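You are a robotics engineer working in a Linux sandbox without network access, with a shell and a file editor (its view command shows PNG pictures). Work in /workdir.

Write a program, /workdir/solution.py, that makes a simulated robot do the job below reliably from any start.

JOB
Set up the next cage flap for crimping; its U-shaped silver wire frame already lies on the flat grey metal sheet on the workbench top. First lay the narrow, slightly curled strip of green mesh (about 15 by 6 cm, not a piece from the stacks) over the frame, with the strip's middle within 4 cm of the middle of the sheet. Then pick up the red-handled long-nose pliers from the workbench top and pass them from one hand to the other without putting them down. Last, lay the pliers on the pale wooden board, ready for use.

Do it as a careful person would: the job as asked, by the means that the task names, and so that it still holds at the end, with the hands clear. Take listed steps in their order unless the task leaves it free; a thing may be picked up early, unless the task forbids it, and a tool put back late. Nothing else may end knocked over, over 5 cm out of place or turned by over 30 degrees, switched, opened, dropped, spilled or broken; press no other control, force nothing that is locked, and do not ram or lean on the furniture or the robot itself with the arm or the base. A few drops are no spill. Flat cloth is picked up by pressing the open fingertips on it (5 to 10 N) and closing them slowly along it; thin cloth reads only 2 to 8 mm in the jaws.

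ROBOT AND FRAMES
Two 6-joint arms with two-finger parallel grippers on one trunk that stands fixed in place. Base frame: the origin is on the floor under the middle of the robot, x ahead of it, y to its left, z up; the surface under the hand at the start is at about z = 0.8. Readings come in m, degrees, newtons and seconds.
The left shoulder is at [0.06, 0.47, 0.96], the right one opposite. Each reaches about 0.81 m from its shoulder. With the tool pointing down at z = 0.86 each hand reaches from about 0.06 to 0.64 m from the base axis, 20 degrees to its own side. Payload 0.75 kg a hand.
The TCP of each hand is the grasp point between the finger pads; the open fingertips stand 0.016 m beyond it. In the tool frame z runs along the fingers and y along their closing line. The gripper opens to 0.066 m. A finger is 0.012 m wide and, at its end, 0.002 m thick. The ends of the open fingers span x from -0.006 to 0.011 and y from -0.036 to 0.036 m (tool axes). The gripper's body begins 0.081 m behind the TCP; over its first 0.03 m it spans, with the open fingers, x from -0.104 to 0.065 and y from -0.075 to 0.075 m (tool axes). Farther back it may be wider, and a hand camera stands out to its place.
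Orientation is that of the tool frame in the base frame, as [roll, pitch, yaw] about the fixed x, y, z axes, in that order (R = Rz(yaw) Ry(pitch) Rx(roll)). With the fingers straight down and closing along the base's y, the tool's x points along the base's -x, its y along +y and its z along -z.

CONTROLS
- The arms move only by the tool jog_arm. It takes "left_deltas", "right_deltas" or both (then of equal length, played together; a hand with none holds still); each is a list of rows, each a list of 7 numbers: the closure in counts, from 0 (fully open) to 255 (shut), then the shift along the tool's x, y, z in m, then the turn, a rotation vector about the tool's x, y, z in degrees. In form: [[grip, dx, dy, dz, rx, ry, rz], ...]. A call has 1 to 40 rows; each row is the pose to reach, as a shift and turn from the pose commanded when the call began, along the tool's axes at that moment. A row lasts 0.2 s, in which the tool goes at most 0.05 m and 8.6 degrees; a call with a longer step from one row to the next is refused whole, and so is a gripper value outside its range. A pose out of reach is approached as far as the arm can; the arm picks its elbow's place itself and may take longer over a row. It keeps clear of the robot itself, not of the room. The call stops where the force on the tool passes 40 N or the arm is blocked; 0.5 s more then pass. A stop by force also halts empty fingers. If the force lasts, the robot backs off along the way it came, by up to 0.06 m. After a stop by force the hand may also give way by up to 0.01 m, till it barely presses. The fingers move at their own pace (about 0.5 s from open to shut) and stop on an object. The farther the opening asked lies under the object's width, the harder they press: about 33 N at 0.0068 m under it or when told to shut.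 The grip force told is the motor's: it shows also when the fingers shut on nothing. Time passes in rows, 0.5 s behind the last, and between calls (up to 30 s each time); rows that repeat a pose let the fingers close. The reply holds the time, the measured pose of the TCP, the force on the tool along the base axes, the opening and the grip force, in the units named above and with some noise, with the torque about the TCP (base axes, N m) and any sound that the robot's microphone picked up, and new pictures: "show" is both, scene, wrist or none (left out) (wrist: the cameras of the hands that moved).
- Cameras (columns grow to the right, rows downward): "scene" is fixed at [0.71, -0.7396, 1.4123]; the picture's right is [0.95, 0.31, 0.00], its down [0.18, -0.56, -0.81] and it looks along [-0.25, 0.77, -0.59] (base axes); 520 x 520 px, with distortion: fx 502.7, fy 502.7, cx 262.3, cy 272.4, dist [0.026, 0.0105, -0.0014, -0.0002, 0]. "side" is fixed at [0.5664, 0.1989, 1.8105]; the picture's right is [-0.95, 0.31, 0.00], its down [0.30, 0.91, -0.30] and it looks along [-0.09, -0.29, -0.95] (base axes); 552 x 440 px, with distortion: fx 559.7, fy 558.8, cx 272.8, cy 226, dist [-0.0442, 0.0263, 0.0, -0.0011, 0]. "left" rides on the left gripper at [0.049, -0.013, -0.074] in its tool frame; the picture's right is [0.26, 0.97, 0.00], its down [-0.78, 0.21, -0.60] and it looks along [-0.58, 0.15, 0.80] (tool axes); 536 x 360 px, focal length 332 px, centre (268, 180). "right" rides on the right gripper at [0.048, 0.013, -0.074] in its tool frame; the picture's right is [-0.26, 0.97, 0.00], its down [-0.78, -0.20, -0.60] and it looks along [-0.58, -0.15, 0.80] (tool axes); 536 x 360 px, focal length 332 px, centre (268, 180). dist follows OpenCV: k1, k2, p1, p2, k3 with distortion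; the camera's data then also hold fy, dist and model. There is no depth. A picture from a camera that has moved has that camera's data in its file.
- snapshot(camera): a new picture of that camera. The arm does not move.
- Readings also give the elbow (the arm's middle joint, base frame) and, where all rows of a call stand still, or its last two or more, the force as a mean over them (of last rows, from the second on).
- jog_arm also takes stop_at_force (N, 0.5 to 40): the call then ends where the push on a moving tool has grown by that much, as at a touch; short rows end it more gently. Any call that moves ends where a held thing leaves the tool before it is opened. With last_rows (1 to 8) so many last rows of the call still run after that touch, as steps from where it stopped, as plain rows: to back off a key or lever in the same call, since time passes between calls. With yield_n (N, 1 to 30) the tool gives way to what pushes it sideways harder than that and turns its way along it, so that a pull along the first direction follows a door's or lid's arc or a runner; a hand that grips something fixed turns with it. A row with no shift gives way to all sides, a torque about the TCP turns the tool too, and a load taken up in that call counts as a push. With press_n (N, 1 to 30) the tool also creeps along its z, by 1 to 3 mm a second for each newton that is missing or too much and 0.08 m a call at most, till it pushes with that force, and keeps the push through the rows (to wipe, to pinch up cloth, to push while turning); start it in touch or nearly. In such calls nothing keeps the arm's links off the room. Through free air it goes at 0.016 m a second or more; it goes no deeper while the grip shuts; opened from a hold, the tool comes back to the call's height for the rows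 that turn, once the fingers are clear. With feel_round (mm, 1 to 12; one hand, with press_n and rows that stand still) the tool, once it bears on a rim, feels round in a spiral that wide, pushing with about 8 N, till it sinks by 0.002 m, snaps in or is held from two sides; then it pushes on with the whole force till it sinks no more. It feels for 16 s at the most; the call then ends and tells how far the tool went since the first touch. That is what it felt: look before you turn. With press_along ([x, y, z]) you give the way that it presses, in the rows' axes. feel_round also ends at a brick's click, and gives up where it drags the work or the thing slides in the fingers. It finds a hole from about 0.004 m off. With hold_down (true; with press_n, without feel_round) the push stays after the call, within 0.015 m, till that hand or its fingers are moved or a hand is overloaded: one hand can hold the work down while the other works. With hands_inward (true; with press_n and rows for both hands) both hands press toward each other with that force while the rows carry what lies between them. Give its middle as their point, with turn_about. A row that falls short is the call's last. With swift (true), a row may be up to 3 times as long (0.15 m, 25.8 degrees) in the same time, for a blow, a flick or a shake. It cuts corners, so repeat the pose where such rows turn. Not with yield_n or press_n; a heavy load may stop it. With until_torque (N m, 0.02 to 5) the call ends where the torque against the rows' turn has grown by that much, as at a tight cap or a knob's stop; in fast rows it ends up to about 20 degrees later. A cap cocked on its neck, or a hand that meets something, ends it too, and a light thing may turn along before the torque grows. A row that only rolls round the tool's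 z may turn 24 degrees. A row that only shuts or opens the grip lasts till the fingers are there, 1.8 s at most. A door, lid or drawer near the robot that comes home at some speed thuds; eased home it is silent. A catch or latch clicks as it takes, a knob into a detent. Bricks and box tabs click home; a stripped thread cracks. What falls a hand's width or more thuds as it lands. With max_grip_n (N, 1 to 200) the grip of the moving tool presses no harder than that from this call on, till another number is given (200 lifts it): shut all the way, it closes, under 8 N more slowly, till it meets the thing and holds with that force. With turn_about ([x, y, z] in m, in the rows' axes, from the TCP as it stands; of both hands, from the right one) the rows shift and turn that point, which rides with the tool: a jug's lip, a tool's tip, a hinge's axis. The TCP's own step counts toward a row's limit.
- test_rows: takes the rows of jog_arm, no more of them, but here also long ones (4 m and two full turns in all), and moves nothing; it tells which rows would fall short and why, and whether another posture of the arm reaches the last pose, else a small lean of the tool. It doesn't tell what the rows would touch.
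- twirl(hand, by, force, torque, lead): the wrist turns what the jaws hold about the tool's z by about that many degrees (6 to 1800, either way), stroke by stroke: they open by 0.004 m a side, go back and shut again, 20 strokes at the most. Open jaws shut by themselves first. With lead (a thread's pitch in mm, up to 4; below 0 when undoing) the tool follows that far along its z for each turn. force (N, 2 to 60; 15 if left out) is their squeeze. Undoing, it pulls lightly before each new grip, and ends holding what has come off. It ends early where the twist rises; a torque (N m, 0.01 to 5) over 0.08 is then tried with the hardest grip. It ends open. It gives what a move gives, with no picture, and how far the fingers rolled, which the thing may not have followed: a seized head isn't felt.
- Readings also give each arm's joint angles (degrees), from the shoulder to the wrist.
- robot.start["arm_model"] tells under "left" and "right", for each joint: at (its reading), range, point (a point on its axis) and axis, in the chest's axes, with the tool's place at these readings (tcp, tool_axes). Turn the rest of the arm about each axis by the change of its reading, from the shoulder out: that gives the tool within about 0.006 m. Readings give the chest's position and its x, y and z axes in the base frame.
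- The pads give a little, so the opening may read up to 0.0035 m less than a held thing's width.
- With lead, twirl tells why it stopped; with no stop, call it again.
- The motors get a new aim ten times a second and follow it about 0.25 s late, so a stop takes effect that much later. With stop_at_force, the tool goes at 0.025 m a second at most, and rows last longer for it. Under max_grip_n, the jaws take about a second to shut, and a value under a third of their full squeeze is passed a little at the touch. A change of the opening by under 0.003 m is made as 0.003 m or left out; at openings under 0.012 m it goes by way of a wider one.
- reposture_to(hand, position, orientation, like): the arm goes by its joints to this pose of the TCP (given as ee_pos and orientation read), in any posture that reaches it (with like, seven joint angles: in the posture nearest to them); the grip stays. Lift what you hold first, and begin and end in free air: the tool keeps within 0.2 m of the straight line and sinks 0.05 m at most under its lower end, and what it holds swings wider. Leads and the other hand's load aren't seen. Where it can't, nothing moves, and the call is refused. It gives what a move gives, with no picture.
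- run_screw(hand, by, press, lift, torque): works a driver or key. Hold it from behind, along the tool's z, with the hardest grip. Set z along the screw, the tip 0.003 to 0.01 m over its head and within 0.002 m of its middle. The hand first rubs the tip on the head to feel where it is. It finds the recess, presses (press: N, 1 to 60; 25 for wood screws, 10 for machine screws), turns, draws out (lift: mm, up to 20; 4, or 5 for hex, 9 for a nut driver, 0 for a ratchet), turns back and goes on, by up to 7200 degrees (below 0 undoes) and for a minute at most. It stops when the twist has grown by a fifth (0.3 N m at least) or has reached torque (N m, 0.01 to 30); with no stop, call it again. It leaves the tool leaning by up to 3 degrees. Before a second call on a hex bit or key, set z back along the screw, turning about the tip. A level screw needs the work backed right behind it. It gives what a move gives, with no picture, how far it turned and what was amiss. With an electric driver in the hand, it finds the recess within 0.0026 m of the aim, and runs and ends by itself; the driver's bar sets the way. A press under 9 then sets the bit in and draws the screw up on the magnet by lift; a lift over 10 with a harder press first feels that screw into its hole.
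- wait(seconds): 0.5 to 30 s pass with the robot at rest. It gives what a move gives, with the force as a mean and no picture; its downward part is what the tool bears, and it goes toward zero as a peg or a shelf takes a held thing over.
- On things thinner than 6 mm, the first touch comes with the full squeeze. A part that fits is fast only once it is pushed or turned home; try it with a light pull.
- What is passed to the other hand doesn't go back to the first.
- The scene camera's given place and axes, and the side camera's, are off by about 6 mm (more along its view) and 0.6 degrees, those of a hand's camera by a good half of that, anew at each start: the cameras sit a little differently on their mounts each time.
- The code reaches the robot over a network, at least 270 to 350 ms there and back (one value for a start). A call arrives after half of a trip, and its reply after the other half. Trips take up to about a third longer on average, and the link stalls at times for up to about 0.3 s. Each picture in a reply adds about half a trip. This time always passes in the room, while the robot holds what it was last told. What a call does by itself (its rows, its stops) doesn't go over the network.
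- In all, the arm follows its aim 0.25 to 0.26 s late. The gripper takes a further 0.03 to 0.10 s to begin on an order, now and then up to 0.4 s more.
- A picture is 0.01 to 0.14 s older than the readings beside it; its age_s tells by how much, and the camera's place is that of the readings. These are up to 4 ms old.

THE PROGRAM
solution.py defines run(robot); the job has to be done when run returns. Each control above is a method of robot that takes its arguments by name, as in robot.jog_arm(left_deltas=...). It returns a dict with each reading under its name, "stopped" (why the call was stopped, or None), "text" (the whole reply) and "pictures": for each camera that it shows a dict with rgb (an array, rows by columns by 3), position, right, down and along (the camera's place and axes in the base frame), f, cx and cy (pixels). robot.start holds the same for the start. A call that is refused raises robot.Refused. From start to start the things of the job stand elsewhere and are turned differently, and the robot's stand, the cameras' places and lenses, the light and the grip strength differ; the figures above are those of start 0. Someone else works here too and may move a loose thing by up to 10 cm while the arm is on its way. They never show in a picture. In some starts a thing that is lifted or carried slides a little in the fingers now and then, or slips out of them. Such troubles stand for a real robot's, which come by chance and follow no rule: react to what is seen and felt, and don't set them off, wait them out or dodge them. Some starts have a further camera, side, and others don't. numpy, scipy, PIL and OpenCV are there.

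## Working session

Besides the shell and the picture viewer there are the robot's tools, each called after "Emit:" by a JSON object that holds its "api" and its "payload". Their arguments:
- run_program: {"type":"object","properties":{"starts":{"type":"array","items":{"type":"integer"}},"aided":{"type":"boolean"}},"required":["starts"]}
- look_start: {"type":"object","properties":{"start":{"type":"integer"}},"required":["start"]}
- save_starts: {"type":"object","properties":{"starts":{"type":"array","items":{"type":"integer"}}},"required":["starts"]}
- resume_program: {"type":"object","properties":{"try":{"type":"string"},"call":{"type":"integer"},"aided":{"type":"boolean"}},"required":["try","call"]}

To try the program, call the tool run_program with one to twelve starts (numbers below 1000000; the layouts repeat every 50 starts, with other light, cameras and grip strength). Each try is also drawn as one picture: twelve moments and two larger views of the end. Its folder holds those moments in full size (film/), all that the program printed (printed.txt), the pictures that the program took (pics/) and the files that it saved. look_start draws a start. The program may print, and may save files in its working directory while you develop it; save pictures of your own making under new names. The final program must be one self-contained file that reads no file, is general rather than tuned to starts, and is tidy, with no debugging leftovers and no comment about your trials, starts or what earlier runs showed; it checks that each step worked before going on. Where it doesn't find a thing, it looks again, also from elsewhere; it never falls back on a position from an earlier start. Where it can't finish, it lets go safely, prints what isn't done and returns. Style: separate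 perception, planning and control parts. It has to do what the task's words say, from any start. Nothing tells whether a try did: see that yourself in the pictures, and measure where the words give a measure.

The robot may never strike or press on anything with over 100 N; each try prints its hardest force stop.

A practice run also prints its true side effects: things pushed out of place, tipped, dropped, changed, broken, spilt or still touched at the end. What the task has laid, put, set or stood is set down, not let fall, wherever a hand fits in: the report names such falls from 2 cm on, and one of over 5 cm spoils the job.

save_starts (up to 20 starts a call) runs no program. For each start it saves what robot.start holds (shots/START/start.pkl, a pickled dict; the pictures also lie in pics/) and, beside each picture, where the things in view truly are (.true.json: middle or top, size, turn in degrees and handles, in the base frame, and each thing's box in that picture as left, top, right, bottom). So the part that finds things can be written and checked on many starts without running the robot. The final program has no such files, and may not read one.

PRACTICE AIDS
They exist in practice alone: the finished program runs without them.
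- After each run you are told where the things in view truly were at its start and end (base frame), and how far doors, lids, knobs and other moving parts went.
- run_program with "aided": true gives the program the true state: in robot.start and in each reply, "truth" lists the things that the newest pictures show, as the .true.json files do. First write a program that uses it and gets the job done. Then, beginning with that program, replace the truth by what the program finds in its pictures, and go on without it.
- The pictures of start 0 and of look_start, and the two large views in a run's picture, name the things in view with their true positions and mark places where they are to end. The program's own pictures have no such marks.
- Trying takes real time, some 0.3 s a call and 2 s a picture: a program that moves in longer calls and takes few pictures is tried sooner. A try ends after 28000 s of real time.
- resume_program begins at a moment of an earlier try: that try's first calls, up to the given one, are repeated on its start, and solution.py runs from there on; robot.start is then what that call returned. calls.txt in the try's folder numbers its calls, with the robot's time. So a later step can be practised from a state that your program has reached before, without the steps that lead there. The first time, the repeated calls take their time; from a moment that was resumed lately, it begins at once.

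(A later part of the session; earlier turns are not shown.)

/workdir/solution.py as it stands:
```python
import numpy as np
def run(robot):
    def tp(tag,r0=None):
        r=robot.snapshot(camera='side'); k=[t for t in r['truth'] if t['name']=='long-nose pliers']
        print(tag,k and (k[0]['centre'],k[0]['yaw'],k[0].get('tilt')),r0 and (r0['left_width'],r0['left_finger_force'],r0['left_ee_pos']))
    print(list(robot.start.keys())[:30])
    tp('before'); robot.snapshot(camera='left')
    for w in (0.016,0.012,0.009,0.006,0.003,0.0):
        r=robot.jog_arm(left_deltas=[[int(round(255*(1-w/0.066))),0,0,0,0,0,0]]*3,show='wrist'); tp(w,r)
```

```bash
cd /workdir; cat src/e_plan.py src/f_rig.py
```

```text
# ======================================================================================
# Planning
# ======================================================================================

OTHER = {"left": "right", "right": "left"}
TOOL_POINTS = np.vstack([*fingers(flat_pose(0, 0, 0, 0), 0.026), GRIPPER, (GRIPPER + [0.003, 0, 0.016]) / 2,
                         [0, 0, -0.22] + 0.05 * CUBE])
PLIERS_POINTS = np.array([[u, side * v, -PLIERS_HEIGHT] for side in (1, -1) for u, v in
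                          [(0.052, 0.002), (0.025, 0.006), (0.0, 0.01), (-0.03, 0.017), (-0.065, 0.026), (-0.1, 0.025)]])
PLIERS_MIDDLE = np.array([-0.024, 0.0, 0.0])
STRIP_POINTS = np.c_[block(STRIP_SIZE, 0.03), np.full(15, -STRIP_WIRES.height)]
PASS_HEIGHT = BENCH_Z + 0.068
PASS_ANGLE = 88.0


@dataclass(frozen=True)
class Site:
    """A place to grip the pliers and the way that the fingers lean there, in the pliers' frame."""
    u: float
    v: float
    direction: float
    opening: float
    tilts: tuple
    dislike: float = 0.0


@dataclass(frozen=True)
class Grip:
    hand: str
    site: Site
    tilt: float
    skew: float = 0.0

    @cached_property
    def hold(self):
        """The tool's pose in the pliers' frame; the fingers' lowest corner is level with their underside."""
        axes = tool_axes(self.site.direction + self.skew, self.tilt)
        pad, corner = axes @ [0.005, 0.0, 0.011], axes @ [0.010, 0.0, 0.016]
        return Pose(np.array([self.site.u - pad[0], self.site.v - pad[1], -PLIERS_HEIGHT - corner[2]]), axes)


# Two hands fit on one handle if they lean away from each other, and each holds the pliers level.
END = Site(-0.075, -0.0203, 5.0, 0.026, (20, 30, 38, 44, 50, 56))
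NECK = Site(-0.043, -0.0138, 194.0, 0.021, (20, 32, 38, 44, 51))
# Gripped at an end, the pliers stay on the bench and can be slid to where a hand can pick them up.
SLIDE_TILTS = (10, 20, 30, 38, 44, 50, 54, 57)
SLIDE_SITES = (Site(0.030, 0.0, 180.0, 0.028, SLIDE_TILTS), Site(0.040, 0.0, 180.0, 0.026, SLIDE_TILTS, 0.3),
               Site(0.047, 0.0, 180.0, 0.024, SLIDE_TILTS, 1.0), Site(-0.088, -0.0205, 0.0, 0.028, SLIDE_TILTS),
               Site(-0.088, 0.0205, 0.0, 0.028, SLIDE_TILTS, 1.0))


def strip_hold(direction, tilt):
    """The tool's pose in the strip's frame: a finger on each long edge, at the crown of its arch."""
    axes = tool_axes(direction, tilt)
    return Pose(-axes @ [0.0025, 0.0, 0.007], axes)


def best(options, what):
    """The option of least cost, from pairs of cost and option."""
    cost, option = min(options, key=lambda pair: pair[0], default=(np.inf, None))
    if not np.isfinite(cost):
        raise Trouble(f"there is no way to {what}")
    return option


class Planner:
    """Chooses hands, grips and poses for the bench as it stands; each choice has a cost."""

    def __init__(self, calibration, things, clutter, moving=None):
        self.calibration, self.things = calibration, things
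        grid = bench_grid(*BENCH_AREA, MAP_STEP / 3)[::3, ::3]
        heights = clutter
        for name, size, height in (("sheet", SHEET_SIZE, 0.003), ("board", BOARD_SIZE, BOARD_HEIGHT),
                                   ("strip", STRIP_SIZE, 0.02)):
            if name != moving:
                heights = np.maximum(heights, height * (covers(things[name], size, grid) > 0))
        self.heights = cv2.dilate(heights, np.ones((7, 7)))
        self.layings = {}

    def ground(self, points):
        cells = ((points[:, :2] - np.min(BENCH_AREA, axis=1)) / MAP_STEP).astype(int)
        return self.heights[tuple(np.clip(cells, 0, np.array(self.heights.shape) - 1).T)]

    def crowding(self, points):
        """The cost of points that reach down into things on the bench."""
        ground = self.ground(points)
        return 0.5 * np.sum((ground > 0) * ramp(ground + BENCH_Z - points[:, 2], -0.004, 0.006))

    def strain(self, hand, pose):
        """The cost of an arm that is near full stretch, near a joint's end or near a straight wrist."""
        model = self.calibration.models[hand]
        if model.slack(pose) <= 0.001:
            return np.inf
        angles = self.calibration.readings_for(hand, pose)
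        _, _, elbow, roll, pitch, spin = angles
        if not model.in_range(angles, 1.0) or pitch < 6:
            return np.inf
        return (4 * ramp(elbow, 45, 10) ** 2 + ramp(elbow, 130, 165) + ramp(pitch, 25, 6) + ramp(pitch, 110, 126)
                + ramp(max(abs(roll), abs(spin)), 130, 175))

    def effort(self, hand, pose):
        strain = self.strain(hand, pose)
        return strain + self.crowding(pose.apply(TOOL_POINTS)) if np.isfinite(strain) else strain

    def viewpoint(self, hand, target, distance, direction=None):
        """A pose from which the hand's camera sees a place well, between and above the fingertips."""
        outward = bearing(target - self.calibration.models[hand].shoulder)
        mount = self.calibration.mount(hand)
        ray = mount.R @ [0.0, -0.15, 1.0]
        seen = mount.p + np.outer(np.array([1.0, 1.2, 1.5, 2.0]) * distance, ray / np.linalg.norm(ray))
        options = []
        for turn, tilt, (farther, point) in itertools.product((0, 25, -25, 50, -50), range(-10, 51, 10), enumerate(seen)):
            axes = tool_axes((outward if direction is None else direction) + turn, tilt)
            pose = Pose(target - axes @ point, axes)
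            if pose.p[2] > target[2] + 0.075:
                cost = abs(turn) / 30 + abs(tilt - 5) / 30 + 0.6 * farther + self.strain(hand, pose)
                options.append((cost + 0.2 * self.crowding(pose.apply(TOOL_POINTS)), pose))
        return best(options, f"look at {target.round(2)} with the {hand} hand")

    def strip_move(self, goal):
        """The hand, its hold and where it lays the strip: at the goal, else where the other hand gets on with it."""
        strip, options = self.things["strip"], []
        midway = [flat_pose(x, y, BENCH_Z + STRIP_WIRES.height, yaw) for x, y, yaw in itertools.product(
            (0.36, 0.42), np.arange(-0.15, 0.16, 0.03), range(0, 360, 45))]
        midway = [pose for pose in midway if not self.ground(pose.apply(STRIP_POINTS)).any()
                  and np.linalg.norm(pose.p - strip.p) > 0.04]
        for hand, direction, tilt in itertools.product(HANDS, (0, 180), (0, -10, 10, 20, 30, 40)):
            hold = strip_hold(direction, tilt)
            cost = self.strain(hand, strip @ hold) + abs(tilt) / 25
            if np.isfinite(cost):
                options += [(cost + self.effort(hand, pose @ hold), (hand, hold, pose))
                            for pose in (goal, goal @ flat_pose(0, 0, 0, 180))]
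                options += [(cost + 6 + self.strain(hand, pose @ hold) + 10 * np.linalg.norm(pose.p - goal.p),
                             (hand, hold, pose)) for pose in midway]
        return best(options, "bring the strip to the sheet")

    @cached_property
    def board_places(self):
        """Poses of the pliers on the board, with a cost for nearness to its edges, least first."""
        board, places = self.things["board"], []
        for du, dv, yaw in itertools.product(np.arange(-0.09, 0.091, 0.015), np.arange(-0.03, 0.031, 0.015), range(0, 360, 15)):
            pose = board @ flat_pose(du, dv, PLIERS_HEIGHT, yaw) @ flat_pose(*-PLIERS_MIDDLE, 0)
            margin = covers(board, BOARD_SIZE, pose.apply(PLIERS_POINTS)).min()
            if margin > 0.004:
                places.append((2 * ramp(margin, 0.035, 0.0) ** 2 + 15 * np.hypot(du, dv), pose))
        return sorted(places, key=lambda place: place[0])

    def laying(self, grip):
        """The cost of laying the pliers on the board with this grip, and the pose to lay them in."""
        if grip not in self.layings:
            found = (np.inf, None)
            for cost, pose in self.board_places:
                if cost < found[0]:
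                    found = min(found, (cost + self.effort(grip.hand, pose @ grip.hold), pose), key=lambda pair: pair[0])
            self.layings[grip] = found
        return self.layings[grip]

    def taking(self, grip):
        """The cost of going on with the other hand from this grip, and that hand's grip."""
        site = NECK if grip.site == END else END
        grips = [Grip(OTHER[grip.hand], site, tilt) for tilt in site.tilts if tilt + grip.tilt >= PASS_ANGLE]
        return min([(self.laying(other)[0] + abs(other.tilt - 44) / 20, other) for other in grips],
                   key=lambda pair: pair[0], default=(np.inf, None))

    def meeting(self, giving, taking):
        """Where the pliers change hands: in easy reach of both, and over the bare bench."""
        side, options = 1 if giving.hand == "right" else -1, []
        for x, y, direction in itertools.product(np.arange(0.36, 0.57, 0.04), np.arange(-0.15, 0.16, 0.025), range(60, 121, 10)):
            pose = flat_pose(x, y, PASS_HEIGHT, side * direction - giving.site.direction)
            cost = self.strain(giving.hand, pose @ giving.hold) + self.strain(taking.hand, pose @ taking.hold)
            if np.isfinite(cost):
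                tool = pose @ taking.hold
                cost += self.strain(taking.hand, tool.shifted(-0.045 * tool.R[:, 2])) + abs(direction - 90) / 100
                options.append((cost + self.crowding(pose.at_height(BENCH_Z + 0.007).apply(PLIERS_POINTS)) / 2, pose))
        return best(options, "pass the pliers from hand to hand")

    def sliding(self, grip, goal):
        """The tool's poses while it slides the pliers to a goal, standing up straighter as it goes; None if it can't."""
        start, shares = self.things["pliers"], np.linspace(0, 1, 13)
        short = wrap(goal.yaw - start.yaw)
        found = (np.inf, None)
        for turn, last_tilt in itertools.product((short, short - 360 * np.sign(short)), (grip.tilt, 40, 30, 15)):
            if last_tilt <= grip.tilt and abs(turn) < 220:
                places = [flat_pose(*start.p + share * (goal.p - start.p), start.yaw + share * turn) for share in shares]
                poses = [place @ replace(grip, tilt=grip.tilt + share * (last_tilt - grip.tilt)).hold
                         for place, share in zip(places, shares)]
                efforts = [self.effort(grip.hand, pose) for pose in poses]
                if np.isfinite(sum(efforts)):
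                    angles = [self.calibration.readings_for(grip.hand, pose) for pose in poses]
                    scrapes = [self.crowding(place.apply(PLIERS_POINTS)) for place in places]
                    cost = np.mean(efforts) + 3 * np.mean(scrapes) + (grip.tilt - last_tilt) / 60
                    if np.abs(np.diff(angles, axis=0)).max() < 35 and cost < found[0]:
                        found = (cost, poses)
        return found

    def slide(self, hand, onward):
        """The cost, grip and way of sliding the pliers toward where this hand can pick them up."""
        pliers = self.things["pliers"]
        grips = [Grip(hand, site, tilt, skew) for site in SLIDE_SITES for tilt in site.tilts for skew in (0, 15, -15, 30, -30, 45, -45)]
        costs = [self.effort(hand, pliers @ grip.hold) + grip.site.dislike + abs(grip.skew) / 20 + ramp(grip.tilt, 40, 60)
                 for grip in grips]
        chosen = [(costs[k], grips[k]) for k in np.argsort(costs)[:3] if np.isfinite(costs[k])]
        if not chosen:
            return np.inf, None, None
        places = [flat_pose(x, y, pliers.p[2], yaw) @ flat_pose(*-PLIERS_MIDDLE, 0) for x, y, yaw in itertools.product(
            np.arange(0.42, 0.67, 0.03), np.arange(-0.18, 0.19, 0.03), range(0, 360, 15))]
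        places = [pose for pose in places if not self.ground(pose.apply(PLIERS_POINTS * [1.15, 1.6, 1])).any()]
        if not places:
            return np.inf, None, None
        marks = np.array([pose.apply(PLIERS_POINTS[[0, 5]]).ravel() for pose in [pliers] + places])
        apart = 6 * np.linalg.norm(marks[:, None] - marks[None, 1:], axis=2)
        picking = np.array([min(cost + 2 * self.effort(hand, pose @ grip.hold) for grip, cost in onward.items()) for pose in places])
        remaining = np.minimum(picking, 2 + np.min(2 * apart[1:] + picking, axis=1))
        found = (np.inf, None, None)
        for grip_cost, grip in chosen:
            for k in np.argsort(apart[0] + remaining)[:150]:
                cost = grip_cost + apart[0, k] + remaining[k]
                if cost < found[0] and apart[0, k] > 0.2:
                    way_cost, poses = self.sliding(grip, places[k])
                    found = min(found, (cost + way_cost, grip, poses), key=lambda option: option[0])
        return found

    def pliers_move(self, hands, to_pass):
        """The next grip on the pliers and, if they have to be slid first, the tool's way; hands maps each to a cost."""
        options, onwards = [], {}
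        for hand, dislike in hands.items():
            grips = [Grip(hand, site, tilt) for site in (END, NECK) for tilt in site.tilts]
            costs = [(self.taking if to_pass else self.laying)(grip)[0] + abs(grip.tilt - 42) / 20 for grip in grips]
            onwards[hand] = {grip: cost + dislike for grip, cost in zip(grips, costs) if np.isfinite(cost)}
            options += [(cost + self.effort(hand, self.things["pliers"] @ grip.hold), (grip, None))
                        for grip, cost in onwards[hand].items()]
        for hand, onward in onwards.items():
            if onward and min([pair[0] for pair in options]) > min(onward.values()) + 2:
                cost, grip, poses = self.slide(hand, {grip: cost for grip, cost in onward.items() if 38 <= grip.tilt <= 44} or onward)
                options.append((cost + 1.5, (grip, poses)))
        return best(options, "reach the pliers")


# ======================================================================================
# Control: moving the arms and using the cameras
# ======================================================================================

class Arm:
    """Moves one hand to true poses, making up for its joint offsets and its friction.

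    A joint trails its aim by a lag that depends on the way it last turned. The lags start from
    typical values and are measured anew whenever the hand settles in free air.
    """

    TYPICAL_LAG = np.array([[0.1, -0.3, 0.0, 0.15, 0.15, 0.15], [-0.15, -2.5, -0.7, -0.2, -0.25, -0.25]])
    LAG_GAP = np.array([[0.2, 1.5, 0.4, 0.3, 0.3, 0.3], [0.35, 2.6, 1.0, 1.1, 0.65, 0.55]])
    DEAD_BAND = np.array([0.06, 0.08, 0.12, 0.25, 0.2, 0.3])

    def __init__(self, rig, hand):
        self.rig, self.hand, self.calibration = rig, hand, rig.calibration
        self.model = rig.calibration.models[hand]
        self.closure = 0
        self.lose_track()

    @property
    def angles(self):
        return self.model.from_readings(self.rig.reply[f"{self.hand}_joint angles"])

    @property
    def pose(self):
        return self.calibration.tool(self.hand, self.angles)

    @property
    def width(self):
        return self.rig.reply[f"{self.hand}_width"]

    def lose_track(self):
        """After a stop the robot's commanded pose is not known; take it to be where the arm is."""
        self.aim, self.rising = self.angles, np.ones(6, bool)
        self.lag, self.in_step = self.TYPICAL_LAG.copy(), False

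    def get_in_step(self):
        """Give the robot an absolute pose that holds the arm still, so that its command is known again."""
        if self.in_step:
            return
        aim = self.angles + self.TYPICAL_LAG.mean(axis=0)
        pose = self.model.pose(aim)
        try:
            self.rig.call("reposture_to", hand=self.hand, position=pose.p.tolist(),
                          orientation=Rotation.from_matrix(pose.R).as_euler("xyz", degrees=True).tolist(),
                          like=self.model.to_readings(aim).tolist())
            self.aim = aim
        except self.rig.robot.Refused:
            pass
        self.in_step = True

    def send(self, aims, **options):
        """Command these joint aims, as rows of tool poses."""
        poses, last = [], self.aim
        for aim in aims:
            before, after = self.model.pose(last), self.model.pose(aim)
            parts = int(max(np.linalg.norm(after.p - before.p) / 0.04,
                            np.linalg.norm(rotvec(after.R @ before.R.T)) / 7.0)) + 1
            poses += [last + (aim - last) * k / parts for k in range(1, parts + 1)]
            last = aim
        for first in range(0, len(poses), 40):
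            origin = self.model.pose(self.aim).inverse()
            steps = [origin @ self.model.pose(aim) for aim in poses[first:first + 40]]
            rows = [[self.closure, *step.p.tolist(), *rotvec(step.R).tolist()] for step in steps]
            try:
                reply = self.rig.call("jog_arm", **{f"{self.hand}_deltas": rows}, **options)
            except self.rig.robot.Refused as refusal:
                self.lose_track()
                raise Trouble(f"a move of the {self.hand} hand was refused: {refusal}")
            self.aim = poses[first:first + 40][-1]
            if reply["stopped"] or "out of reach" in reply["text"]:
                self.lose_track()
                raise Trouble(f"the {self.hand} hand was stopped: {reply['stopped'] or 'out of reach'}")

    def follow(self, path):
        """Take the joints through these read angles."""
        self.get_in_step()
        at, aim, aims = self.angles, self.aim, []
        for angles in path:
            moves = np.abs(angles - at) > self.DEAD_BAND
            self.rising = np.where(moves, angles > at, self.rising)
            at = np.where(moves, angles, at)
            aim = np.where(moves, angles + np.where(self.rising, *self.lag), aim)
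            aim = np.clip(aim, self.model.low + 0.3, self.model.high - 0.3)
            aim[2] = max(aim[2], 3.0)
            aims.append(aim)
        self.send(aims)

    def swing(self, pose, load=None):
        """Go to a pose through free air, all joints turning evenly; neither hand nor load dips on the way."""
        points = TOOL_POINTS if load is None else np.vstack([TOOL_POINTS, load])
        floor = min(end.apply(points)[:, 2].min() for end in (self.pose, pose))
        start, goal = self.angles, self.calibration.readings_for(self.hand, pose)
        steps = max(np.linalg.norm(pose.p - self.pose.p) / 0.03, np.abs(goal - start).max() / 6.0)
        shares = np.linspace(0, 1, int(steps * (1.0 if load is None else 1.5)) + 3)[1:]
        path = [start + (goal - start) * (share + share ** 2 * (3 - 2 * share)) / 2 for share in shares]
        for angles in path[:-1]:
            lowest = min(self.calibration.tool(self.hand, angles).apply(points), key=lambda point: point[2])
            lever = np.linalg.norm(lowest[:2] - self.model.shoulder[:2])
            angles[1] -= np.degrees(max(floor - 0.002 - lowest[2], 0.0) / lever)
        self.follow(path)
        self.note_lag()

    def trace(self, poses, step=0.01):
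        """Go through poses in straight lines, by this much a row."""
        path = []
        for start, end in zip([self.pose] + poses, poses):
            steps = int(max(np.linalg.norm(end.p - start.p) / step,
                            np.linalg.norm(rotvec(end.R @ start.R.T)) / (300 * step))) + 1
            path += [start.toward(end, k / steps) for k in range(1, steps + 1)]
        self.follow([self.calibration.readings_for(self.hand, pose) for pose in path])

    def note_lag(self):
        typical = np.where(self.rising, *self.TYPICAL_LAG)
        lag = np.clip(self.aim - self.angles, typical - 2.5, typical + 2.5)
        gap = np.clip(np.where(self.rising, lag - self.lag[1], self.lag[0] - lag), *self.LAG_GAP)
        self.lag = np.where(self.rising, [lag, lag - gap], [lag + gap, lag])

    def settle(self, pose, tolerance=0.0015, tries=4):
        """Correct the hand, which is near this pose and free in the air, until it is there."""
        for _ in range(tries):
            self.note_lag()
            here = self.pose
            if np.linalg.norm(here.p - pose.p) < tolerance and np.linalg.norm(rotvec(here.R @ pose.R.T)) < 1.2:
                return
            self.trace([pose], 0.005)

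    def arrive(self, pose, load=None):
        self.swing(pose, load)
        self.settle(pose)

    def open_to(self, width):
        self.get_in_step()
        self.closure = int(round(255 * (1 - np.clip(width / FULL_OPENING, 0, 1))))
        self.send([self.aim] * 2)

    def squeeze(self, force):
        """Shut the fingers with this force; tells how wide the thing between them is."""
        self.closure = 255
        self.send([self.aim] * 4, max_grip_n=force)
        return self.width


@dataclass(frozen=True)
class Shot:
    """A picture, with each arm's angles and opening at its time."""
    camera: str
    picture: dict
    postures: dict


class Rig:
    """The robot with its newest readings, its calibration, its two arms and its cameras."""

    def __init__(self, robot):
        self.robot, self.reply = robot, robot.start
        self.calibration = Calibration(robot.start, {hand: ArmModel(robot.start, hand) for hand in HANDS})
        self.arms = {hand: Arm(self, hand) for hand in HANDS}
        self.room_cameras = [name for name in robot.start["pictures"] if name not in HANDS]
        self.room_poses = {}

    def call(self, control, **arguments):
        self.reply = getattr(self.robot, control)(**arguments)
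        return self.reply

    def shoot(self, camera, learn=True):
        """Take a picture; that of an empty hand in free air also improves the calibration."""
        picture = self.robot.snapshot(camera=camera)["pictures"][camera]
        if learn and camera in HANDS:
            self.calibration.learn(camera, self.arms[camera].angles, picture)
        return Shot(camera, picture, {hand: (arm.angles, arm.width) for hand, arm in self.arms.items()})

    def sight(self, shot):
        """A shot, placed by the calibration as it stands."""
        parts = {hand: arm_parts(self.calibration, hand, *shot.postures[hand]) for hand in HANDS}
        if shot.camera in HANDS:
            pose = self.calibration.camera(shot.camera, shot.postures[shot.camera][0])[0]
            return Sight(shot.picture, pose, parts[shot.camera][:2] + parts[OTHER[shot.camera]])
        if shot.camera not in self.room_poses:
            self.room_poses[shot.camera] = self.calibration.fixed_view(shot.picture).pose
        return Sight(shot.picture, self.room_poses[shot.camera], parts["left"] + parts["right"])

    def sights(self, shots):
        return [self.sight(shot) for shot in shots]

    def room_sights(self):
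        return self.sights([self.shoot(camera) for camera in self.room_cameras])
```

```bash
cd /workdir; cat src/g_job.py; cat dev/mk.sh dev/log.py dev/plan.py
```

```text
# ======================================================================================
# Control: the job, step by step
# ======================================================================================

# Poses for looking over the bench, as x, y, z, yaw and tilt; the further ones are for a second look.
ROUNDS = {"left": [(0.30, 0.30, 1.05, -90, -5), (0.40, 0.10, 1.0, 60, 0), (0.52, 0.15, 0.98, -40, 25),
                   (0.22, 0.18, 1.08, 0, -10)],
          "right": [(0.24, -0.03, 1.0, 0, -10), (0.37, -0.15, 1.0, 90, -10), (0.38, -0.10, 1.0, -70, 0),
                    (0.54, -0.14, 0.98, 35, 25)]}
FURTHER_ROUNDS = {"left": [(0.42, 0.30, 1.04, 0, 10), (0.45, 0.12, 1.02, -20, 5), (0.28, 0.10, 1.0, -110, -10)],
                  "right": [(0.40, -0.25, 1.06, 0, 10), (0.45, -0.10, 1.02, 20, 5), (0.28, -0.10, 1.0, 110, -10)]}
RESTS = {"left": (0.22, 0.38, 1.08, 0, -10), "right": (0.24, -0.33, 1.08, 0, -10)}
VIEW_DISTANCES = {"sheet": 0.33, "board": 0.3, "strip": 0.22, "pliers": 0.2}
STRIP_SQUEEZE, FULL_SQUEEZE = 6, 200
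HANDLE_WIDTHS = (0.007, 0.016)


def tool_pose(x, y, z, yaw, tilt):
    return Pose(np.array([x, y, z]), tool_axes(yaw, tilt))


def apart(one, other):
    return np.linalg.norm(one.p[:2] - other.p[:2])


class Job:
    """Does the steps in their order; each is checked, and tried anew from a fresh look if it fails."""

    def __init__(self, robot):
        self.rig = Rig(robot)
        self.arms = self.rig.arms
        self.things, self.clutter = {}, None
        self.loads = {}
        self.resting = set()
        self.first_hand = self.second_hand = None
        self.to_do = ["lay the strip over the frame", "pass the pliers from hand to hand", "lay the pliers on the board"]

    def planner(self, moving=None):
        return Planner(self.rig.calibration, self.things, self.clutter, moving)

    # ---- Hands -------------------------------------------------------------------------

    def rest(self, hand):
        """Take an empty hand up and out of the way."""
        arm = self.arms[hand]
        if hand not in self.resting:
            if arm.pose.p[2] < BENCH_Z + 0.09:
                self.back_off(arm)
            arm.swing(tool_pose(*RESTS[hand]))
            self.resting.add(hand)
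        if arm.closure:
            arm.open_to(FULL_OPENING)

    def use(self, hand):
        """This hand's arm, with the other hand out of its way."""
        self.rest(OTHER[hand])
        self.resting.discard(hand)
        return self.arms[hand]

    @staticmethod
    def back_off(arm):
        """Draw the fingers up, and then back along themselves."""
        pose = arm.pose
        arm.trace([pose.shifted(0.012 * UP - 0.01 * pose.R[:, 2]), pose.shifted(0.04 * UP - 0.04 * pose.R[:, 2])], 0.008)

    def let_go(self, arm):
        opening = self.loads.pop(arm.hand)[2]
        arm.open_to(opening)
        self.back_off(arm)
        arm.open_to(FULL_OPENING)

    def grasp(self, arm, name, hold, opening, force, widths):
        """Shut the fingers on a thing and check that it is as wide as it should be."""
        self.loads[arm.hand] = (name, hold, opening, widths)
        width = arm.squeeze(force)
        if not widths[0] < width < widths[1]:
            self.let_go(arm)
            raise Trouble(f"the {arm.hand} hand read {width * 1000:.0f} mm on the {name}")

    def check_hold(self, arm):
        name, _, _, widths = self.loads[arm.hand]
        if not widths[0] < arm.width < widths[1]:
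            raise Trouble(f"the {name} shifted in the {arm.hand} hand, which reads {arm.width * 1000:.0f} mm")

    def carry(self, arm, goal):
        """Take the held thing to a pose in the air."""
        name, hold, _, _ = self.loads[arm.hand]
        self.things[name] = goal
        arm.arrive(goal @ hold, hold.inverse().apply(STRIP_POINTS if name == "strip" else PLIERS_POINTS))
        self.check_hold(arm)

    def set_down(self, arm, goal):
        """Lower the held thing till it rests in this pose, and let go of it."""
        name, hold, _, _ = self.loads[arm.hand]
        self.things[name] = goal
        above = (goal @ hold).shifted(0.012 * UP)
        arm.trace([above], 0.008)
        arm.settle(above, 0.002, 2)
        arm.trace([(goal @ hold).shifted(-0.002 * UP)], 0.004)
        self.let_go(arm)

    def recover(self):
        """Set down whatever is held where it is, and take both hands away."""
        if len(self.loads) == 2:
            self.let_go(self.arms[OTHER[self.second_hand or OTHER[self.first_hand]]])
        for hand, (name, hold, _, _) in list(self.loads.items()):
            arm = self.arms[hand]
            here = arm.pose @ hold.inverse()
            self.things[name] = self.resting_pose(name, here)
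            if arm.width > 0.001:
                self.set_down(arm, self.things[name])
            else:
                self.let_go(arm)
        for hand in sorted(HANDS, key=lambda hand: hand == self.first_hand):
            self.rest(hand)

    def persist(self, step, tries):
        """Repeat a step until it tells that it is done."""
        reason = "it took too many moves"
        for _ in range(tries):
            try:
                if step():
                    return
            except Trouble as trouble:
                reason = str(trouble)
                print(f"Trying again: {reason}.")
                self.withdraw()
        raise Trouble(reason)

    def withdraw(self):
        for _ in range(4):
            try:
                return self.recover()
            except Trouble as trouble:
                print(f"While withdrawing, {trouble}.")

    # ---- Looking -----------------------------------------------------------------------

    def look_round(self, rounds):
        shots = []
        for hand in HANDS:
            arm = self.use(hand)
            for place in rounds[hand]:
                arm.swing(tool_pose(*place))
                shots.append(self.rig.shoot(hand))
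            self.rest(hand)
            shots.append(self.rig.shoot(hand))
        return shots + [self.rig.shoot(camera) for camera in self.rig.room_cameras]

    def note(self, name, sights, near=None):
        """Look for a thing in these sights and keep its pose; tells whether it is there."""
        pose, score = PATTERNS[name].search(sights, near)
        if score > PATTERNS[name].enough:
            self.things[name] = pose
        return score > PATTERNS[name].enough

    def survey(self):
        """Calibrate the hands and find the things of the job and what else stands about."""
        shots = [self.rig.shoot(hand) for hand in HANDS]
        for rounds in (ROUNDS, FURTHER_ROUNDS):
            shots += self.look_round(rounds)
            for hand in HANDS:
                self.rig.calibration.learn_tips(hand, [shot.picture for shot in shots if shot.camera == hand])
            sights = self.rig.sights(shots)
            missing = [name for name in PATTERNS if not self.note(name, sights)]
            if not missing:
                self.clutter = clutter_heights(sights, self.things)
                return True
        raise Trouble(f"no {' and no '.join(missing)} could be seen")

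    def search_everywhere(self, name):
        for hand in HANDS:
            self.rest(hand)
        if not self.note(name, self.rig.room_sights(), self.things[name].p):
            if not any(self.note(name, self.rig.sights(self.look_round(rounds))) for rounds in (ROUNDS, FURTHER_ROUNDS)):
                raise Trouble(f"the {name} could not be seen")

    def inspect(self, hand, name):
        """Look at a thing from above, following it if it has moved; gives the shot that shows it."""
        for _ in range(4):
            last = self.things[name]
            middle = last.apply(HANDLES_MIDDLE if name == "pliers" else np.zeros(3))
            self.use(hand).swing(self.planner().viewpoint(hand, middle, VIEW_DISTANCES[name]))
            shot = self.rig.shoot(hand)
            if not self.note(name, [self.rig.sight(shot)], middle):
                self.search_everywhere(name)
            elif apart(self.things[name], last) < 0.035:
                return shot
        raise Trouble(f"the {hand} hand's camera did not find the {name}")

    def has_moved(self, name, hand):
        """Look whether the sheet or the board is still in its place, and note its new one if not."""
        sights = self.rig.room_sights() + [self.rig.sight(self.rig.shoot(hand, learn=False))]
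        pose, score = PATTERNS[name].search(sights, self.things[name].p)
        if score < PATTERNS[name].match(sights, self.things[name], 0.015, 0.0015, (-3.0, 0.0, 3.0))[1] + 0.1:
            return False
        self.things[name] = pose
        return True

    def resting_pose(self, name, pose):
        """The pose in which a thing would lie level on what is under it."""
        middle = pose.apply(PLIERS_MIDDLE if name == "pliers" else np.zeros(3))
        support = max(height * (covers(self.things[base], size, middle) > 0) for base, size, height in
                      (("sheet", SHEET_SIZE, 0.004), ("board", BOARD_SIZE, BOARD_HEIGHT)))
        return flat_pose(*pose.p[:2], BENCH_Z + support + (PLIERS if name == "pliers" else STRIP_WIRES).height, pose.yaw)

    def measure_strip(self, shot, reach):
        pose = fit_strip(self.rig.sight(shot), self.resting_pose("strip", self.things["strip"]), reach)
        if pose is None:
            raise Trouble("the strip's wires did not show where they were expected")
        self.things["strip"] = pose
        return pose

    def measure_pliers(self, shots):
        guess = self.resting_pose("pliers", self.things["pliers"])
        pose = fit_pliers(self.rig.sights(shots), guess, (0.008, 0.008, 0.001), (1.0, 1.0, 6.0))
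        if pose is None:
            raise Trouble("the pliers' handles did not show where they were expected")
        self.things["pliers"] = self.resting_pose("pliers", pose)
        return self.things["pliers"]

    # ---- The strip ---------------------------------------------------------------------

    def strip_goal(self):
        """Where the strip covers most of the frame, close to the sheet's middle."""
        sight = self.rig.sight(self.inspect("right", "sheet"))
        goal = COVERED_WIRE.match([sight], self.things["sheet"], 0.011, 0.0015, np.arange(-12.0, 12.1, 3.0))[0]
        return self.things["sheet"].inverse() @ self.resting_pose("strip", goal)

    def take_strip(self, arm, hold):
        """Come down over the strip, lining the fingers up with its edges, and grip it."""
        for height, reach in ((0.05, 0.014), (0.02, 0.005), (0.02, 0.005)):
            arm.arrive((self.things["strip"] @ hold).shifted(height * UP))
            tool = self.measure_strip(self.rig.shoot(arm.hand), reach) @ hold
            if height < 0.03 and abs((arm.pose.p - tool.p) @ tool.R[:, 1]) < 0.001:
                break
        arm.trace([tool], 0.004)
        if arm.pose.p[2] > tool.p[2] + 0.005:
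            raise Trouble("the fingers did not get down beside the strip")
        self.grasp(arm, "strip", hold, FULL_OPENING, STRIP_SQUEEZE, (0.052, 0.064))

    def move_strip(self):
        """Move the strip once; tells whether it then lies over the frame."""
        hand = self.planner("strip").strip_move(self.things["sheet"] @ self.strip_place)[0]
        self.measure_strip(self.inspect(hand, "strip"), 0.016)
        chosen, hold, goal = self.planner("strip").strip_move(self.things["sheet"] @ self.strip_place)
        if chosen != hand:
            return False
        arm = self.arms[hand]
        self.take_strip(arm, hold)
        arm.trace([arm.pose.shifted(0.04 * UP)], 0.008)
        self.carry(arm, goal.shifted(0.03 * UP))
        on_sheet = self.things["sheet"].inverse() @ goal
        if self.has_moved("sheet", hand) and np.linalg.norm(on_sheet.p) < 0.04:
            goal = self.things["sheet"] @ on_sheet
            self.carry(arm, goal.shifted(0.03 * UP))
        self.set_down(arm, goal)
        return self.strip_is_laid()

    def strip_is_laid(self):
        sight = self.rig.sight(self.inspect("right", "sheet"))
        return self.note("strip", [sight], self.things["sheet"].p) and apart(self.things["strip"], self.things["sheet"]) < 0.03

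    # ---- The pliers --------------------------------------------------------------------

    def take_pliers(self, grip, shot, widths):
        """Come down on the pliers as they lie, after a last look from close by, and grip them."""
        arm, before = self.arms[grip.hand], self.things["pliers"]
        arm.arrive((before @ grip.hold).shifted(0.03 * UP))
        tool = self.measure_pliers([shot, self.rig.shoot(grip.hand)]) @ grip.hold
        if apart(self.things["pliers"], before) > 0.012:
            raise Trouble("the pliers are not where they were")
        arm.open_to(grip.site.opening)
        arm.trace([tool.shifted(0.016 * UP)], 0.005)
        arm.settle(tool.shifted(0.016 * UP), 0.001)
        arm.trace([tool.shifted(-0.001 * UP)], 0.004)
        if arm.pose.p[2] > tool.p[2] + 0.005:
            raise Trouble("the fingers did not get down beside the pliers")
        self.grasp(arm, "pliers", grip.hold, grip.site.opening, FULL_SQUEEZE, widths)

    def pick_pliers(self):
        """Pick the pliers up and give the grip, or bring them nearer to that and give None."""
        def plan():
            if self.second_hand:
                return self.planner().pliers_move({self.second_hand: 0}, to_pass=False)
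            return self.planner().pliers_move({hand: 6 * (self.first_hand == OTHER[hand]) for hand in HANDS}, to_pass=True)

        hand = plan()[0].hand
        shot = self.inspect(hand, "pliers")
        self.measure_pliers([shot])
        grip, way = plan()
        if grip.hand != hand:
            shot = self.inspect(grip.hand, "pliers")
            self.measure_pliers([shot])
        arm = self.arms[grip.hand]
        self.take_pliers(grip, shot, HANDLE_WIDTHS if way is None else (0.0015, 0.02))
        self.first_hand = grip.hand
        if way is None:
            arm.trace([arm.pose.shifted(0.05 * UP)], 0.008)
            self.check_hold(arm)
            return grip
        arm.trace([pose.shifted(0.003 * UP) for pose in way], 0.008)
        arm.trace([way[-1]], 0.004)
        self.things["pliers"] = self.resting_pose("pliers", arm.pose @ replace(grip, tilt=np.degrees(np.arccos(-way[-1].R[2, 2]))).hold.inverse())
        self.let_go(arm)
        return None

    def held_pliers(self, shots, guess):
        pose = fit_pliers(self.rig.sights(shots), guess, 0.008, 5.0)
        if pose is None:
            raise Trouble("the pliers' handles did not show in the other hand")
        return pose

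    def pass_pliers(self):
        giving = self.pick_pliers()
        if giving is None:
            return False
        planner = self.planner()
        taking = planner.taking(giving)[1]
        giver, taker = self.arms[giving.hand], self.arms[taking.hand]
        self.carry(giver, planner.meeting(giving, taking))
        self.resting.discard(taker.hand)
        pliers = giver.pose @ giving.hold.inverse()
        aslant = bearing((pliers @ taking.hold).R[:, 2]) * 0.4
        taker.swing(planner.viewpoint(taker.hand, pliers.apply(HANDLES_MIDDLE), 0.24, aslant))
        shots = [self.rig.shoot(taker.hand)]
        tool = self.held_pliers(shots, pliers) @ taking.hold
        taker.arrive(tool.shifted(-0.045 * tool.R[:, 2]))
        shots.append(self.rig.shoot(taker.hand))
        tool = self.held_pliers(shots, pliers) @ taking.hold
        if tool.R[:, 2] @ giver.pose.R[:, 2] > np.cos(np.radians(PASS_ANGLE - 8)):
            raise Trouble("the pliers hang too far askew for the other hand")
        taker.open_to(taking.site.opening)
        taker.trace([tool.shifted(-0.024 * tool.R[:, 2])], 0.005)
        taker.settle(tool.shifted(-0.024 * tool.R[:, 2]), 0.001)
        taker.trace([tool], 0.004)
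        taker.settle(tool, 0.002, 1)
        self.grasp(taker, "pliers", taking.hold, taking.site.opening, FULL_SQUEEZE, HANDLE_WIDTHS)
        self.second_hand, self.taking = taker.hand, taking
        self.let_go(giver)
        self.check_hold(taker)
        return True

    def lay_pliers(self):
        """Lay the pliers on the board, picking them up again if they were lost; tells whether they lie there."""
        grip = self.taking if self.second_hand in self.loads else self.pick_pliers()
        if grip is None:
            return False
        arm = self.use(grip.hand)
        for _ in range(3):
            goal = self.planner().laying(grip)[1]
            if goal is None:
                raise Trouble("the board is out of reach")
            self.carry(arm, goal.shifted(0.03 * UP))
            if not self.has_moved("board", grip.hand):
                break
        self.set_down(arm, goal)
        return self.pliers_are_laid()

    def pliers_are_laid(self):
        shot = self.inspect(self.second_hand, "board")
        if not self.note("pliers", [self.rig.sight(shot)], self.things["pliers"].p):
            return False
        return covers(self.things["board"], BOARD_SIZE, self.measure_pliers([shot]).apply(PLIERS_POINTS)).min() > -0.005

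    # ---- The whole job -----------------------------------------------------------------

    def do(self):
        self.persist(self.survey, 2)
        self.strip_place = self.strip_goal()
        for step, tries in ((self.move_strip, 7), (self.pass_pliers, 10), (self.lay_pliers, 7)):
            self.persist(step, tries)
            self.to_do.pop(0)


def run(robot):
    job = Job(robot)
    try:
        job.do()
        print("Done: the strip lies over the frame, and the pliers changed hands and lie on the board.")
    except Trouble as trouble:
        print(f"Not done: {'; '.join(job.to_do)}. In the end {trouble}.")
    job.withdraw()
#!/bin/bash
# usage: mk.sh [extra.py]  (all parts + logging + optional experiment); mk.sh final
cd /workdir
if [ "$1" = final ]; then cat src/[a-g]_*.py > solution.py; else cat src/[a-g]_*.py dev/log.py $1 > solution.py; fi
python3 -m py_compile solution.py


# ---- development logging ----
import pickle,traceback
np.set_printoptions(suppress=True,linewidth=200,precision=1)
NOTES=[]
def note(*a):
    NOTES.append(' '.join(str(x) for x in a))
class Logged:
    def __init__(s,robot):
        s._r=robot; s.start=robot.start; s.Refused=robot.Refused; s.log=[('start',{},robot.start)]
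    def __getattr__(s,name):
        def f(**kw):
            r=getattr(s._r,name)(**kw); s.log.append((name,kw,r))
            odd=[l for l in r['text'].split('\n') if l!='taken' and not l.startswith(('left_','right_','time_s','chest','left joints allow','right joints allow'))]
            if odd: note('   !',len(s.log)-1,name,odd)
            return r
        return f
    def save(s): pickle.dump(s.log,open('log.pkl','wb'))
def fmt(x):
    if isinstance(x,Pose): return f'({x.p[0]:.3f},{x.p[1]:.3f},{x.p[2]:.3f} y{x.yaw:.0f} t{np.degrees(np.arccos(min(1,abs(x.R[2,2])))):.0f})'
    if isinstance(x,Grip): return f"[{x.hand[0]} {'END' if x.site==END else 'NECK' if x.site==NECK else (x.site.u,x.site.v)} t{x.tilt} k{x.skew}]"
    if isinstance(x,Arm): return x.hand[0]
    if isinstance(x,(float,np.floating)): return f'{x:.4g}'
    if isinstance(x,tuple): return '<'+' '.join(fmt(y) for y in x)+'>'
    if isinstance(x,list): return f'[{len(x)}]'
    if isinstance(x,(Shot,Sight,np.ndarray,dict)): return '.'
    return str(x)
LOG=[None]
def spy(cls,name,extra=None):
    f=getattr(cls,name)
    def g(self,*a,**k):
        try: r=f(self,*a,**k)
        except Trouble as e:
            note(len(LOG[0].log)-1,name,*map(fmt,a),'RAISED',e); raise
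        note(len(LOG[0].log)-1,name,*map(fmt,a),'->',fmt(r),extra(self,*a) if extra else ''); return r
    setattr(cls,name,g)
def _e(arm,pose):
    h=arm.pose; return f"err {pose.R.T@(h.p-pose.p)*1e3} dz {(h.p-pose.p)[2]*1e3:.1f} {np.linalg.norm(rotvec(h.R@pose.R.T)):.1f} F {arm.rig.reply[arm.hand+'_ft_force']} e{arm.angles[2]:.0f} p{arm.angles[4]:.0f}"
spy(Arm,'trace',lambda s,p,*a:_e(s,p[-1])); spy(Arm,'swing',lambda s,p,*a:_e(s,p)); spy(Arm,'squeeze')
spy(Pattern,'search',lambda s,*a:s.cue.__name__)
for n in ('strip_move','pliers_move','meeting'): spy(Planner,n)
for n in ('measure_strip','measure_pliers','held_pliers','has_moved','strip_is_laid','pliers_are_laid','set_down','search_everywhere'): spy(Job,n)
_run=run
def run(robot):
    robot=LOG[0]=Logged(robot)
    try: _run(robot)
    except Exception: print(traceback.format_exc()[-900:])
    finally:
        robot.save(); open('notes.txt','w').write('\n'.join(NOTES)+'\n')
exec(open('dev/off.py').read())
def things_of(th):
    f=lambda n,z,d=0: flat_pose(*th[n]['centre'][:2],z,th[n]['yaw']+d)
    return dict(sheet=f('zinc sheet',0.802,90),board=f('cage base board',0.815),strip=f(STRIP_NAME,0.8133),pliers=true_pliers(th))
G=bench_grid(*BENCH_AREA,MAP_STEP/3)[::3,::3]
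def fake_clutter(sh):
    h=np.zeros(G.shape[:2]); X=G[...,:2]-sh.p[:2]
    def seg(a,b,r,z):
        a,b=np.array(a),np.array(b);t=np.clip((X-a)@(b-a)/((b-a)@(b-a)+1e-12),0,1); m=np.linalg.norm(X-a-t[...,None]*(b-a),axis=-1)<r; h[m]=np.maximum(h[m],z)
    seg((0.02,0.06),(0.17,0.085),0.003,0.004); seg((0.179,-0.2),(0.3,-0.28),0.035,.25); seg((0.447,-0.017),(0.6,-0.05),0.08,.25); seg((0.36,0.363),(0.42,0.37),0.05,.25); seg((0.17,0.40),(0.27,0.54),0.025,.25);seg((0.24,0.58),(0.33,0.66),0.05,.25)
    return h
def nm(g): return f"{g.hand[0]} {'END' if g.site==END else 'NECK' if g.site==NECK else (g.site.u,g.site.v)} t{g.tilt} k{g.skew}"
if __name__=='__main__':
  for s in eval(sys.argv[1]):
    d,th=lib.load(s); C=Calibration(d,{h:ArmModel(d,h) for h in HANDS}); T=things_of(th); cl=fake_clutter(T['sheet']); o=f'{s:2d}'; t0=time.time()
    try:
        for k in range(3):
            goal=T['sheet']@flat_pose(-0.01,0.01,0.015,5); h,hold,P=Planner(C,T,cl).strip_move(goal)
            o+=f" strip {h[0]} t{np.degrees(np.arccos(-hold.R[2,2])):.0f} e{C.readings_for(h,T['strip']@hold)[2]:.0f}"; T['strip']=P
            if np.linalg.norm(P.p-goal.p)<0.001: break
        hands={'left':0,'right':0}
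        for k in range(5):
            pl=Planner(C,T,cl); g,way=pl.pliers_move(hands,True); q=C.readings_for(g.hand,T['pliers']@g.hold)
            o+=f" | {nm(g)} e{q[2]:.0f} p{q[4]:.0f}"; hands={g.hand:0,OTHER[g.hand]:6}
            if way is None: break
            w=way[-1]; P=w@replace(g,tilt=np.degrees(np.arccos(-w.R[2,2]))).hold.inverse(); o+=f" ->{P.p[0]:.2f},{P.p[1]:.2f} {wrap(P.yaw-T['pliers'].yaw):+.0f} t{np.degrees(np.arccos(-w.R[2,2])):.0f}"; T['pliers']=P
        c,t=pl.taking(g); Q=pl.meeting(g,t); c,B=pl.laying(t)
        o+=f" || t{t.tilt} Q {Q.p[0]:.2f},{Q.p[1]:.2f},{Q.yaw:.0f} lay {c:.1f} e{C.readings_for(t.hand,B@t.hold)[2]:.0f} m{covers(T['board'],BOARD_SIZE,B.apply(PLIERS_POINTS)).min()*1e3:.0f}"
    except Trouble as e: o+=' FAIL '+str(e)
    print(o,f'{time.time()-t0:.0f}s',flush=True)
```

View /workdir/start0/pics/000_side.png

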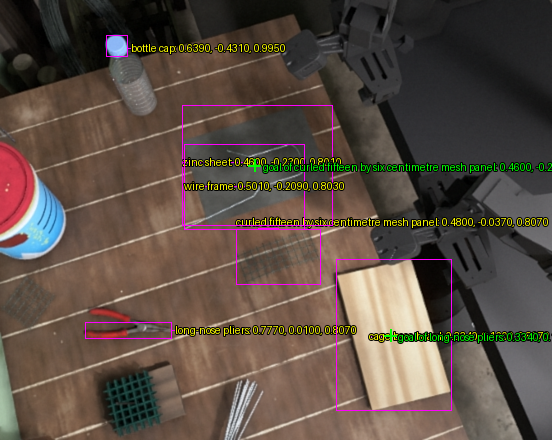

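```bash
cd /workdir; ls; ls dev; ls runs | tail -20; cat dev/off.py; cat dev/table.py; cat dev/sheet.py; cat solution.py
```

```text
__pycache__
dev
dump.py
m1.png
m2.png
pics
runs
shots
solution.py
src
start0
an10.py
an11.py
an12.py
an13.py
an14.py
an15.py
an16.py
an17.py
an18.py
an19.py
an3.py
an4.py
an5.py
an6.py
an7.py
an8.py
an9.py
base.py
e1.py
e10.py
e11.py
e2.py
e3.py
e4.py
e5.py
e6.py
e7.py
e8.py
e9.py
ids.txt
lib.py
log.py
mk.sh
off.py
plan.py
reach.py
seam.py
seams.py
sheet.py
table.py
tips.pkl
009_start25
010_start25
011_start8
012_start16
012_start21
013_start16
013_start21
014_start16
014_start21
015_start16
015_start21
016_start16
016_start21
017_start16
018_start21
018_start9
019_start21
019_start9
020_start9
021_start9
import pickle,sys,time,glob,json
sys.path.insert(0,'/workdir/dev'); import lib
exec(''.join(open(f).read() for f in sorted(glob.glob('/workdir/src/[a-e]_*.py'))))
np.set_printoptions(suppress=True,linewidth=200,precision=1)
def replay(run,upto=None,tips=True,tipto=24):
    run=glob.glob(f'/workdir/runs/{run}')[0]
    log=pickle.load(open(f'{run}/log.pkl','rb'));st=log[0][2]
    M={h:ArmModel(st,h) for h in HANDS};C=Calibration(st,M);last=st;sh=[]
    for i,(n,kw,r) in enumerate(log):
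        if 'left_ee_pos' in r: last=r
        q={h:(M[h].from_readings(last[h+'_joint angles']),last[h+'_width']) for h in HANDS}
        for c,p in r['pictures'].items():
            if c in HANDS and (upto is None or i<=upto): C.learn(c,q[c][0],p)
            sh.append((i,c,p,q))
    if tips:
        for h in HANDS: C.learn_tips(h,[p for i,c,p,q in sh if c==h and i<=tipto])
    fx={}
    V=[]
    for i,c,p,q in sh:
        if c in HANDS:
            o=[h for h in HANDS if h!=c][0]
            v=Sight(p,C.camera(c,q[c][0])[0],fingers(C.tool(c,q[c][0]),q[c][1])+arm_parts(C,o,*q[o])); v.tool=C.tool(c,q[c][0])
        else:
            if c not in fx: fx[c]=C.fixed_view(p).pose
            v=Sight(p,fx[c],sum((arm_parts(C,h,*q[h]) for h in HANDS),[]))
        v.i,v.cam,v.truth=i,c,{t['name']:t for t in log[i][2].get('truth',[])};V.append(v)
    s=int(run.split('start')[1])%50
    th=lib.load(s)[1] if s<40 else {}
    return log,C,V,th
STRIP_NAME='curled fifteen by six centimetre mesh panel'
def true_pliers(th):
    t=th['long-nose pliers']; P=flat_pose(*t['centre'],t['yaw']); return flat_pose(*P.apply([0.024,0.0097,0]),t['yaw'])
exec(open('dev/off.py').read())
ims=[]
for s in range(40):
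    d,th=lib.load(s)
    P=true_pliers(th); b=th['cage base board']; st=th[STRIP_NAME]; sh=th['zinc sheet']
    SL,SR=np.array([0.06,0.47]),np.array([0.06,-0.47])
    f=lambda u:(P.apply([u,0,0])[:2])
    print(f"{s:2d} sh{sh['centre'][0]:.2f},{sh['centre'][1]:.2f} strip {st['centre'][0]:.2f},{st['centre'][1]:5.2f},{st['yaw']:4.0f} board {b['centre'][0]:.2f},{b['centre'][1]:.2f},{b['yaw']:4.0f} pl {P.p[0]:.3f},{P.p[1]:6.3f},{P.yaw:4.0f}  L:",' '.join(f'{np.linalg.norm(f(u)-SL):.2f}' for u in(0.045,-0.043,-0.075)),f'{wrap(P.yaw-bearing(P.p[:2]-SL)):4.0f}',' R:',' '.join(f'{np.linalg.norm(f(u)-SR):.2f}' for u in(0.045,-0.043,-0.075)),f'{wrap(P.yaw-bearing(P.p[:2]-SR)):4.0f}', 'side' in d['pictures'])
import sys,pickle; sys.path.insert(0,'/workdir/dev'); import lib,cv2,numpy as np
run=sys.argv[1]; sel=eval(sys.argv[2]); w=int(sys.argv[3]) if len(sys.argv)>3 else 3
log=pickle.load(open(f'/workdir/runs/{run}/log.pkl','rb'))
P=[(i,c,p['rgb']) for i,(n,kw,r) in enumerate(log) for c,p in r['pictures'].items()]
if len(sys.argv)>4: P=[p for p in P if p[1] in sys.argv[4]]
print(len(P),[(i,c[:2]) for i,c,_ in P])
ims=[]
for k in (sel if not isinstance(sel,slice) else range(len(P))[sel]):
    i,c,im=P[k]; im=im.copy(); cv2.putText(im,f'{i} {c}',(5,18),0,0.6,(255,255,0),2); ims.append(im)
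lib.save('/workdir/m1.png',lib.grid(ims,w))
import numpy as np
def run(robot):
    def tp(tag,r0=None):
        r=robot.snapshot(camera='side'); k=[t for t in r['truth'] if t['name']=='long-nose pliers']
        print(tag,k and (k[0]['centre'],k[0]['yaw'],k[0].get('tilt')),r0 and (r0['left_width'],r0['left_finger_force'],r0['left_ee_pos']))
    print(list(robot.start.keys())[:30])
    tp('before'); robot.snapshot(camera='left')
    for w in (0.016,0.012,0.009,0.006,0.003,0.0):
        r=robot.jog_arm(left_deltas=[[int(round(255*(1-w/0.066))),0,0,0,0,0,0]]*3,show='wrist'); tp(w,r)
```

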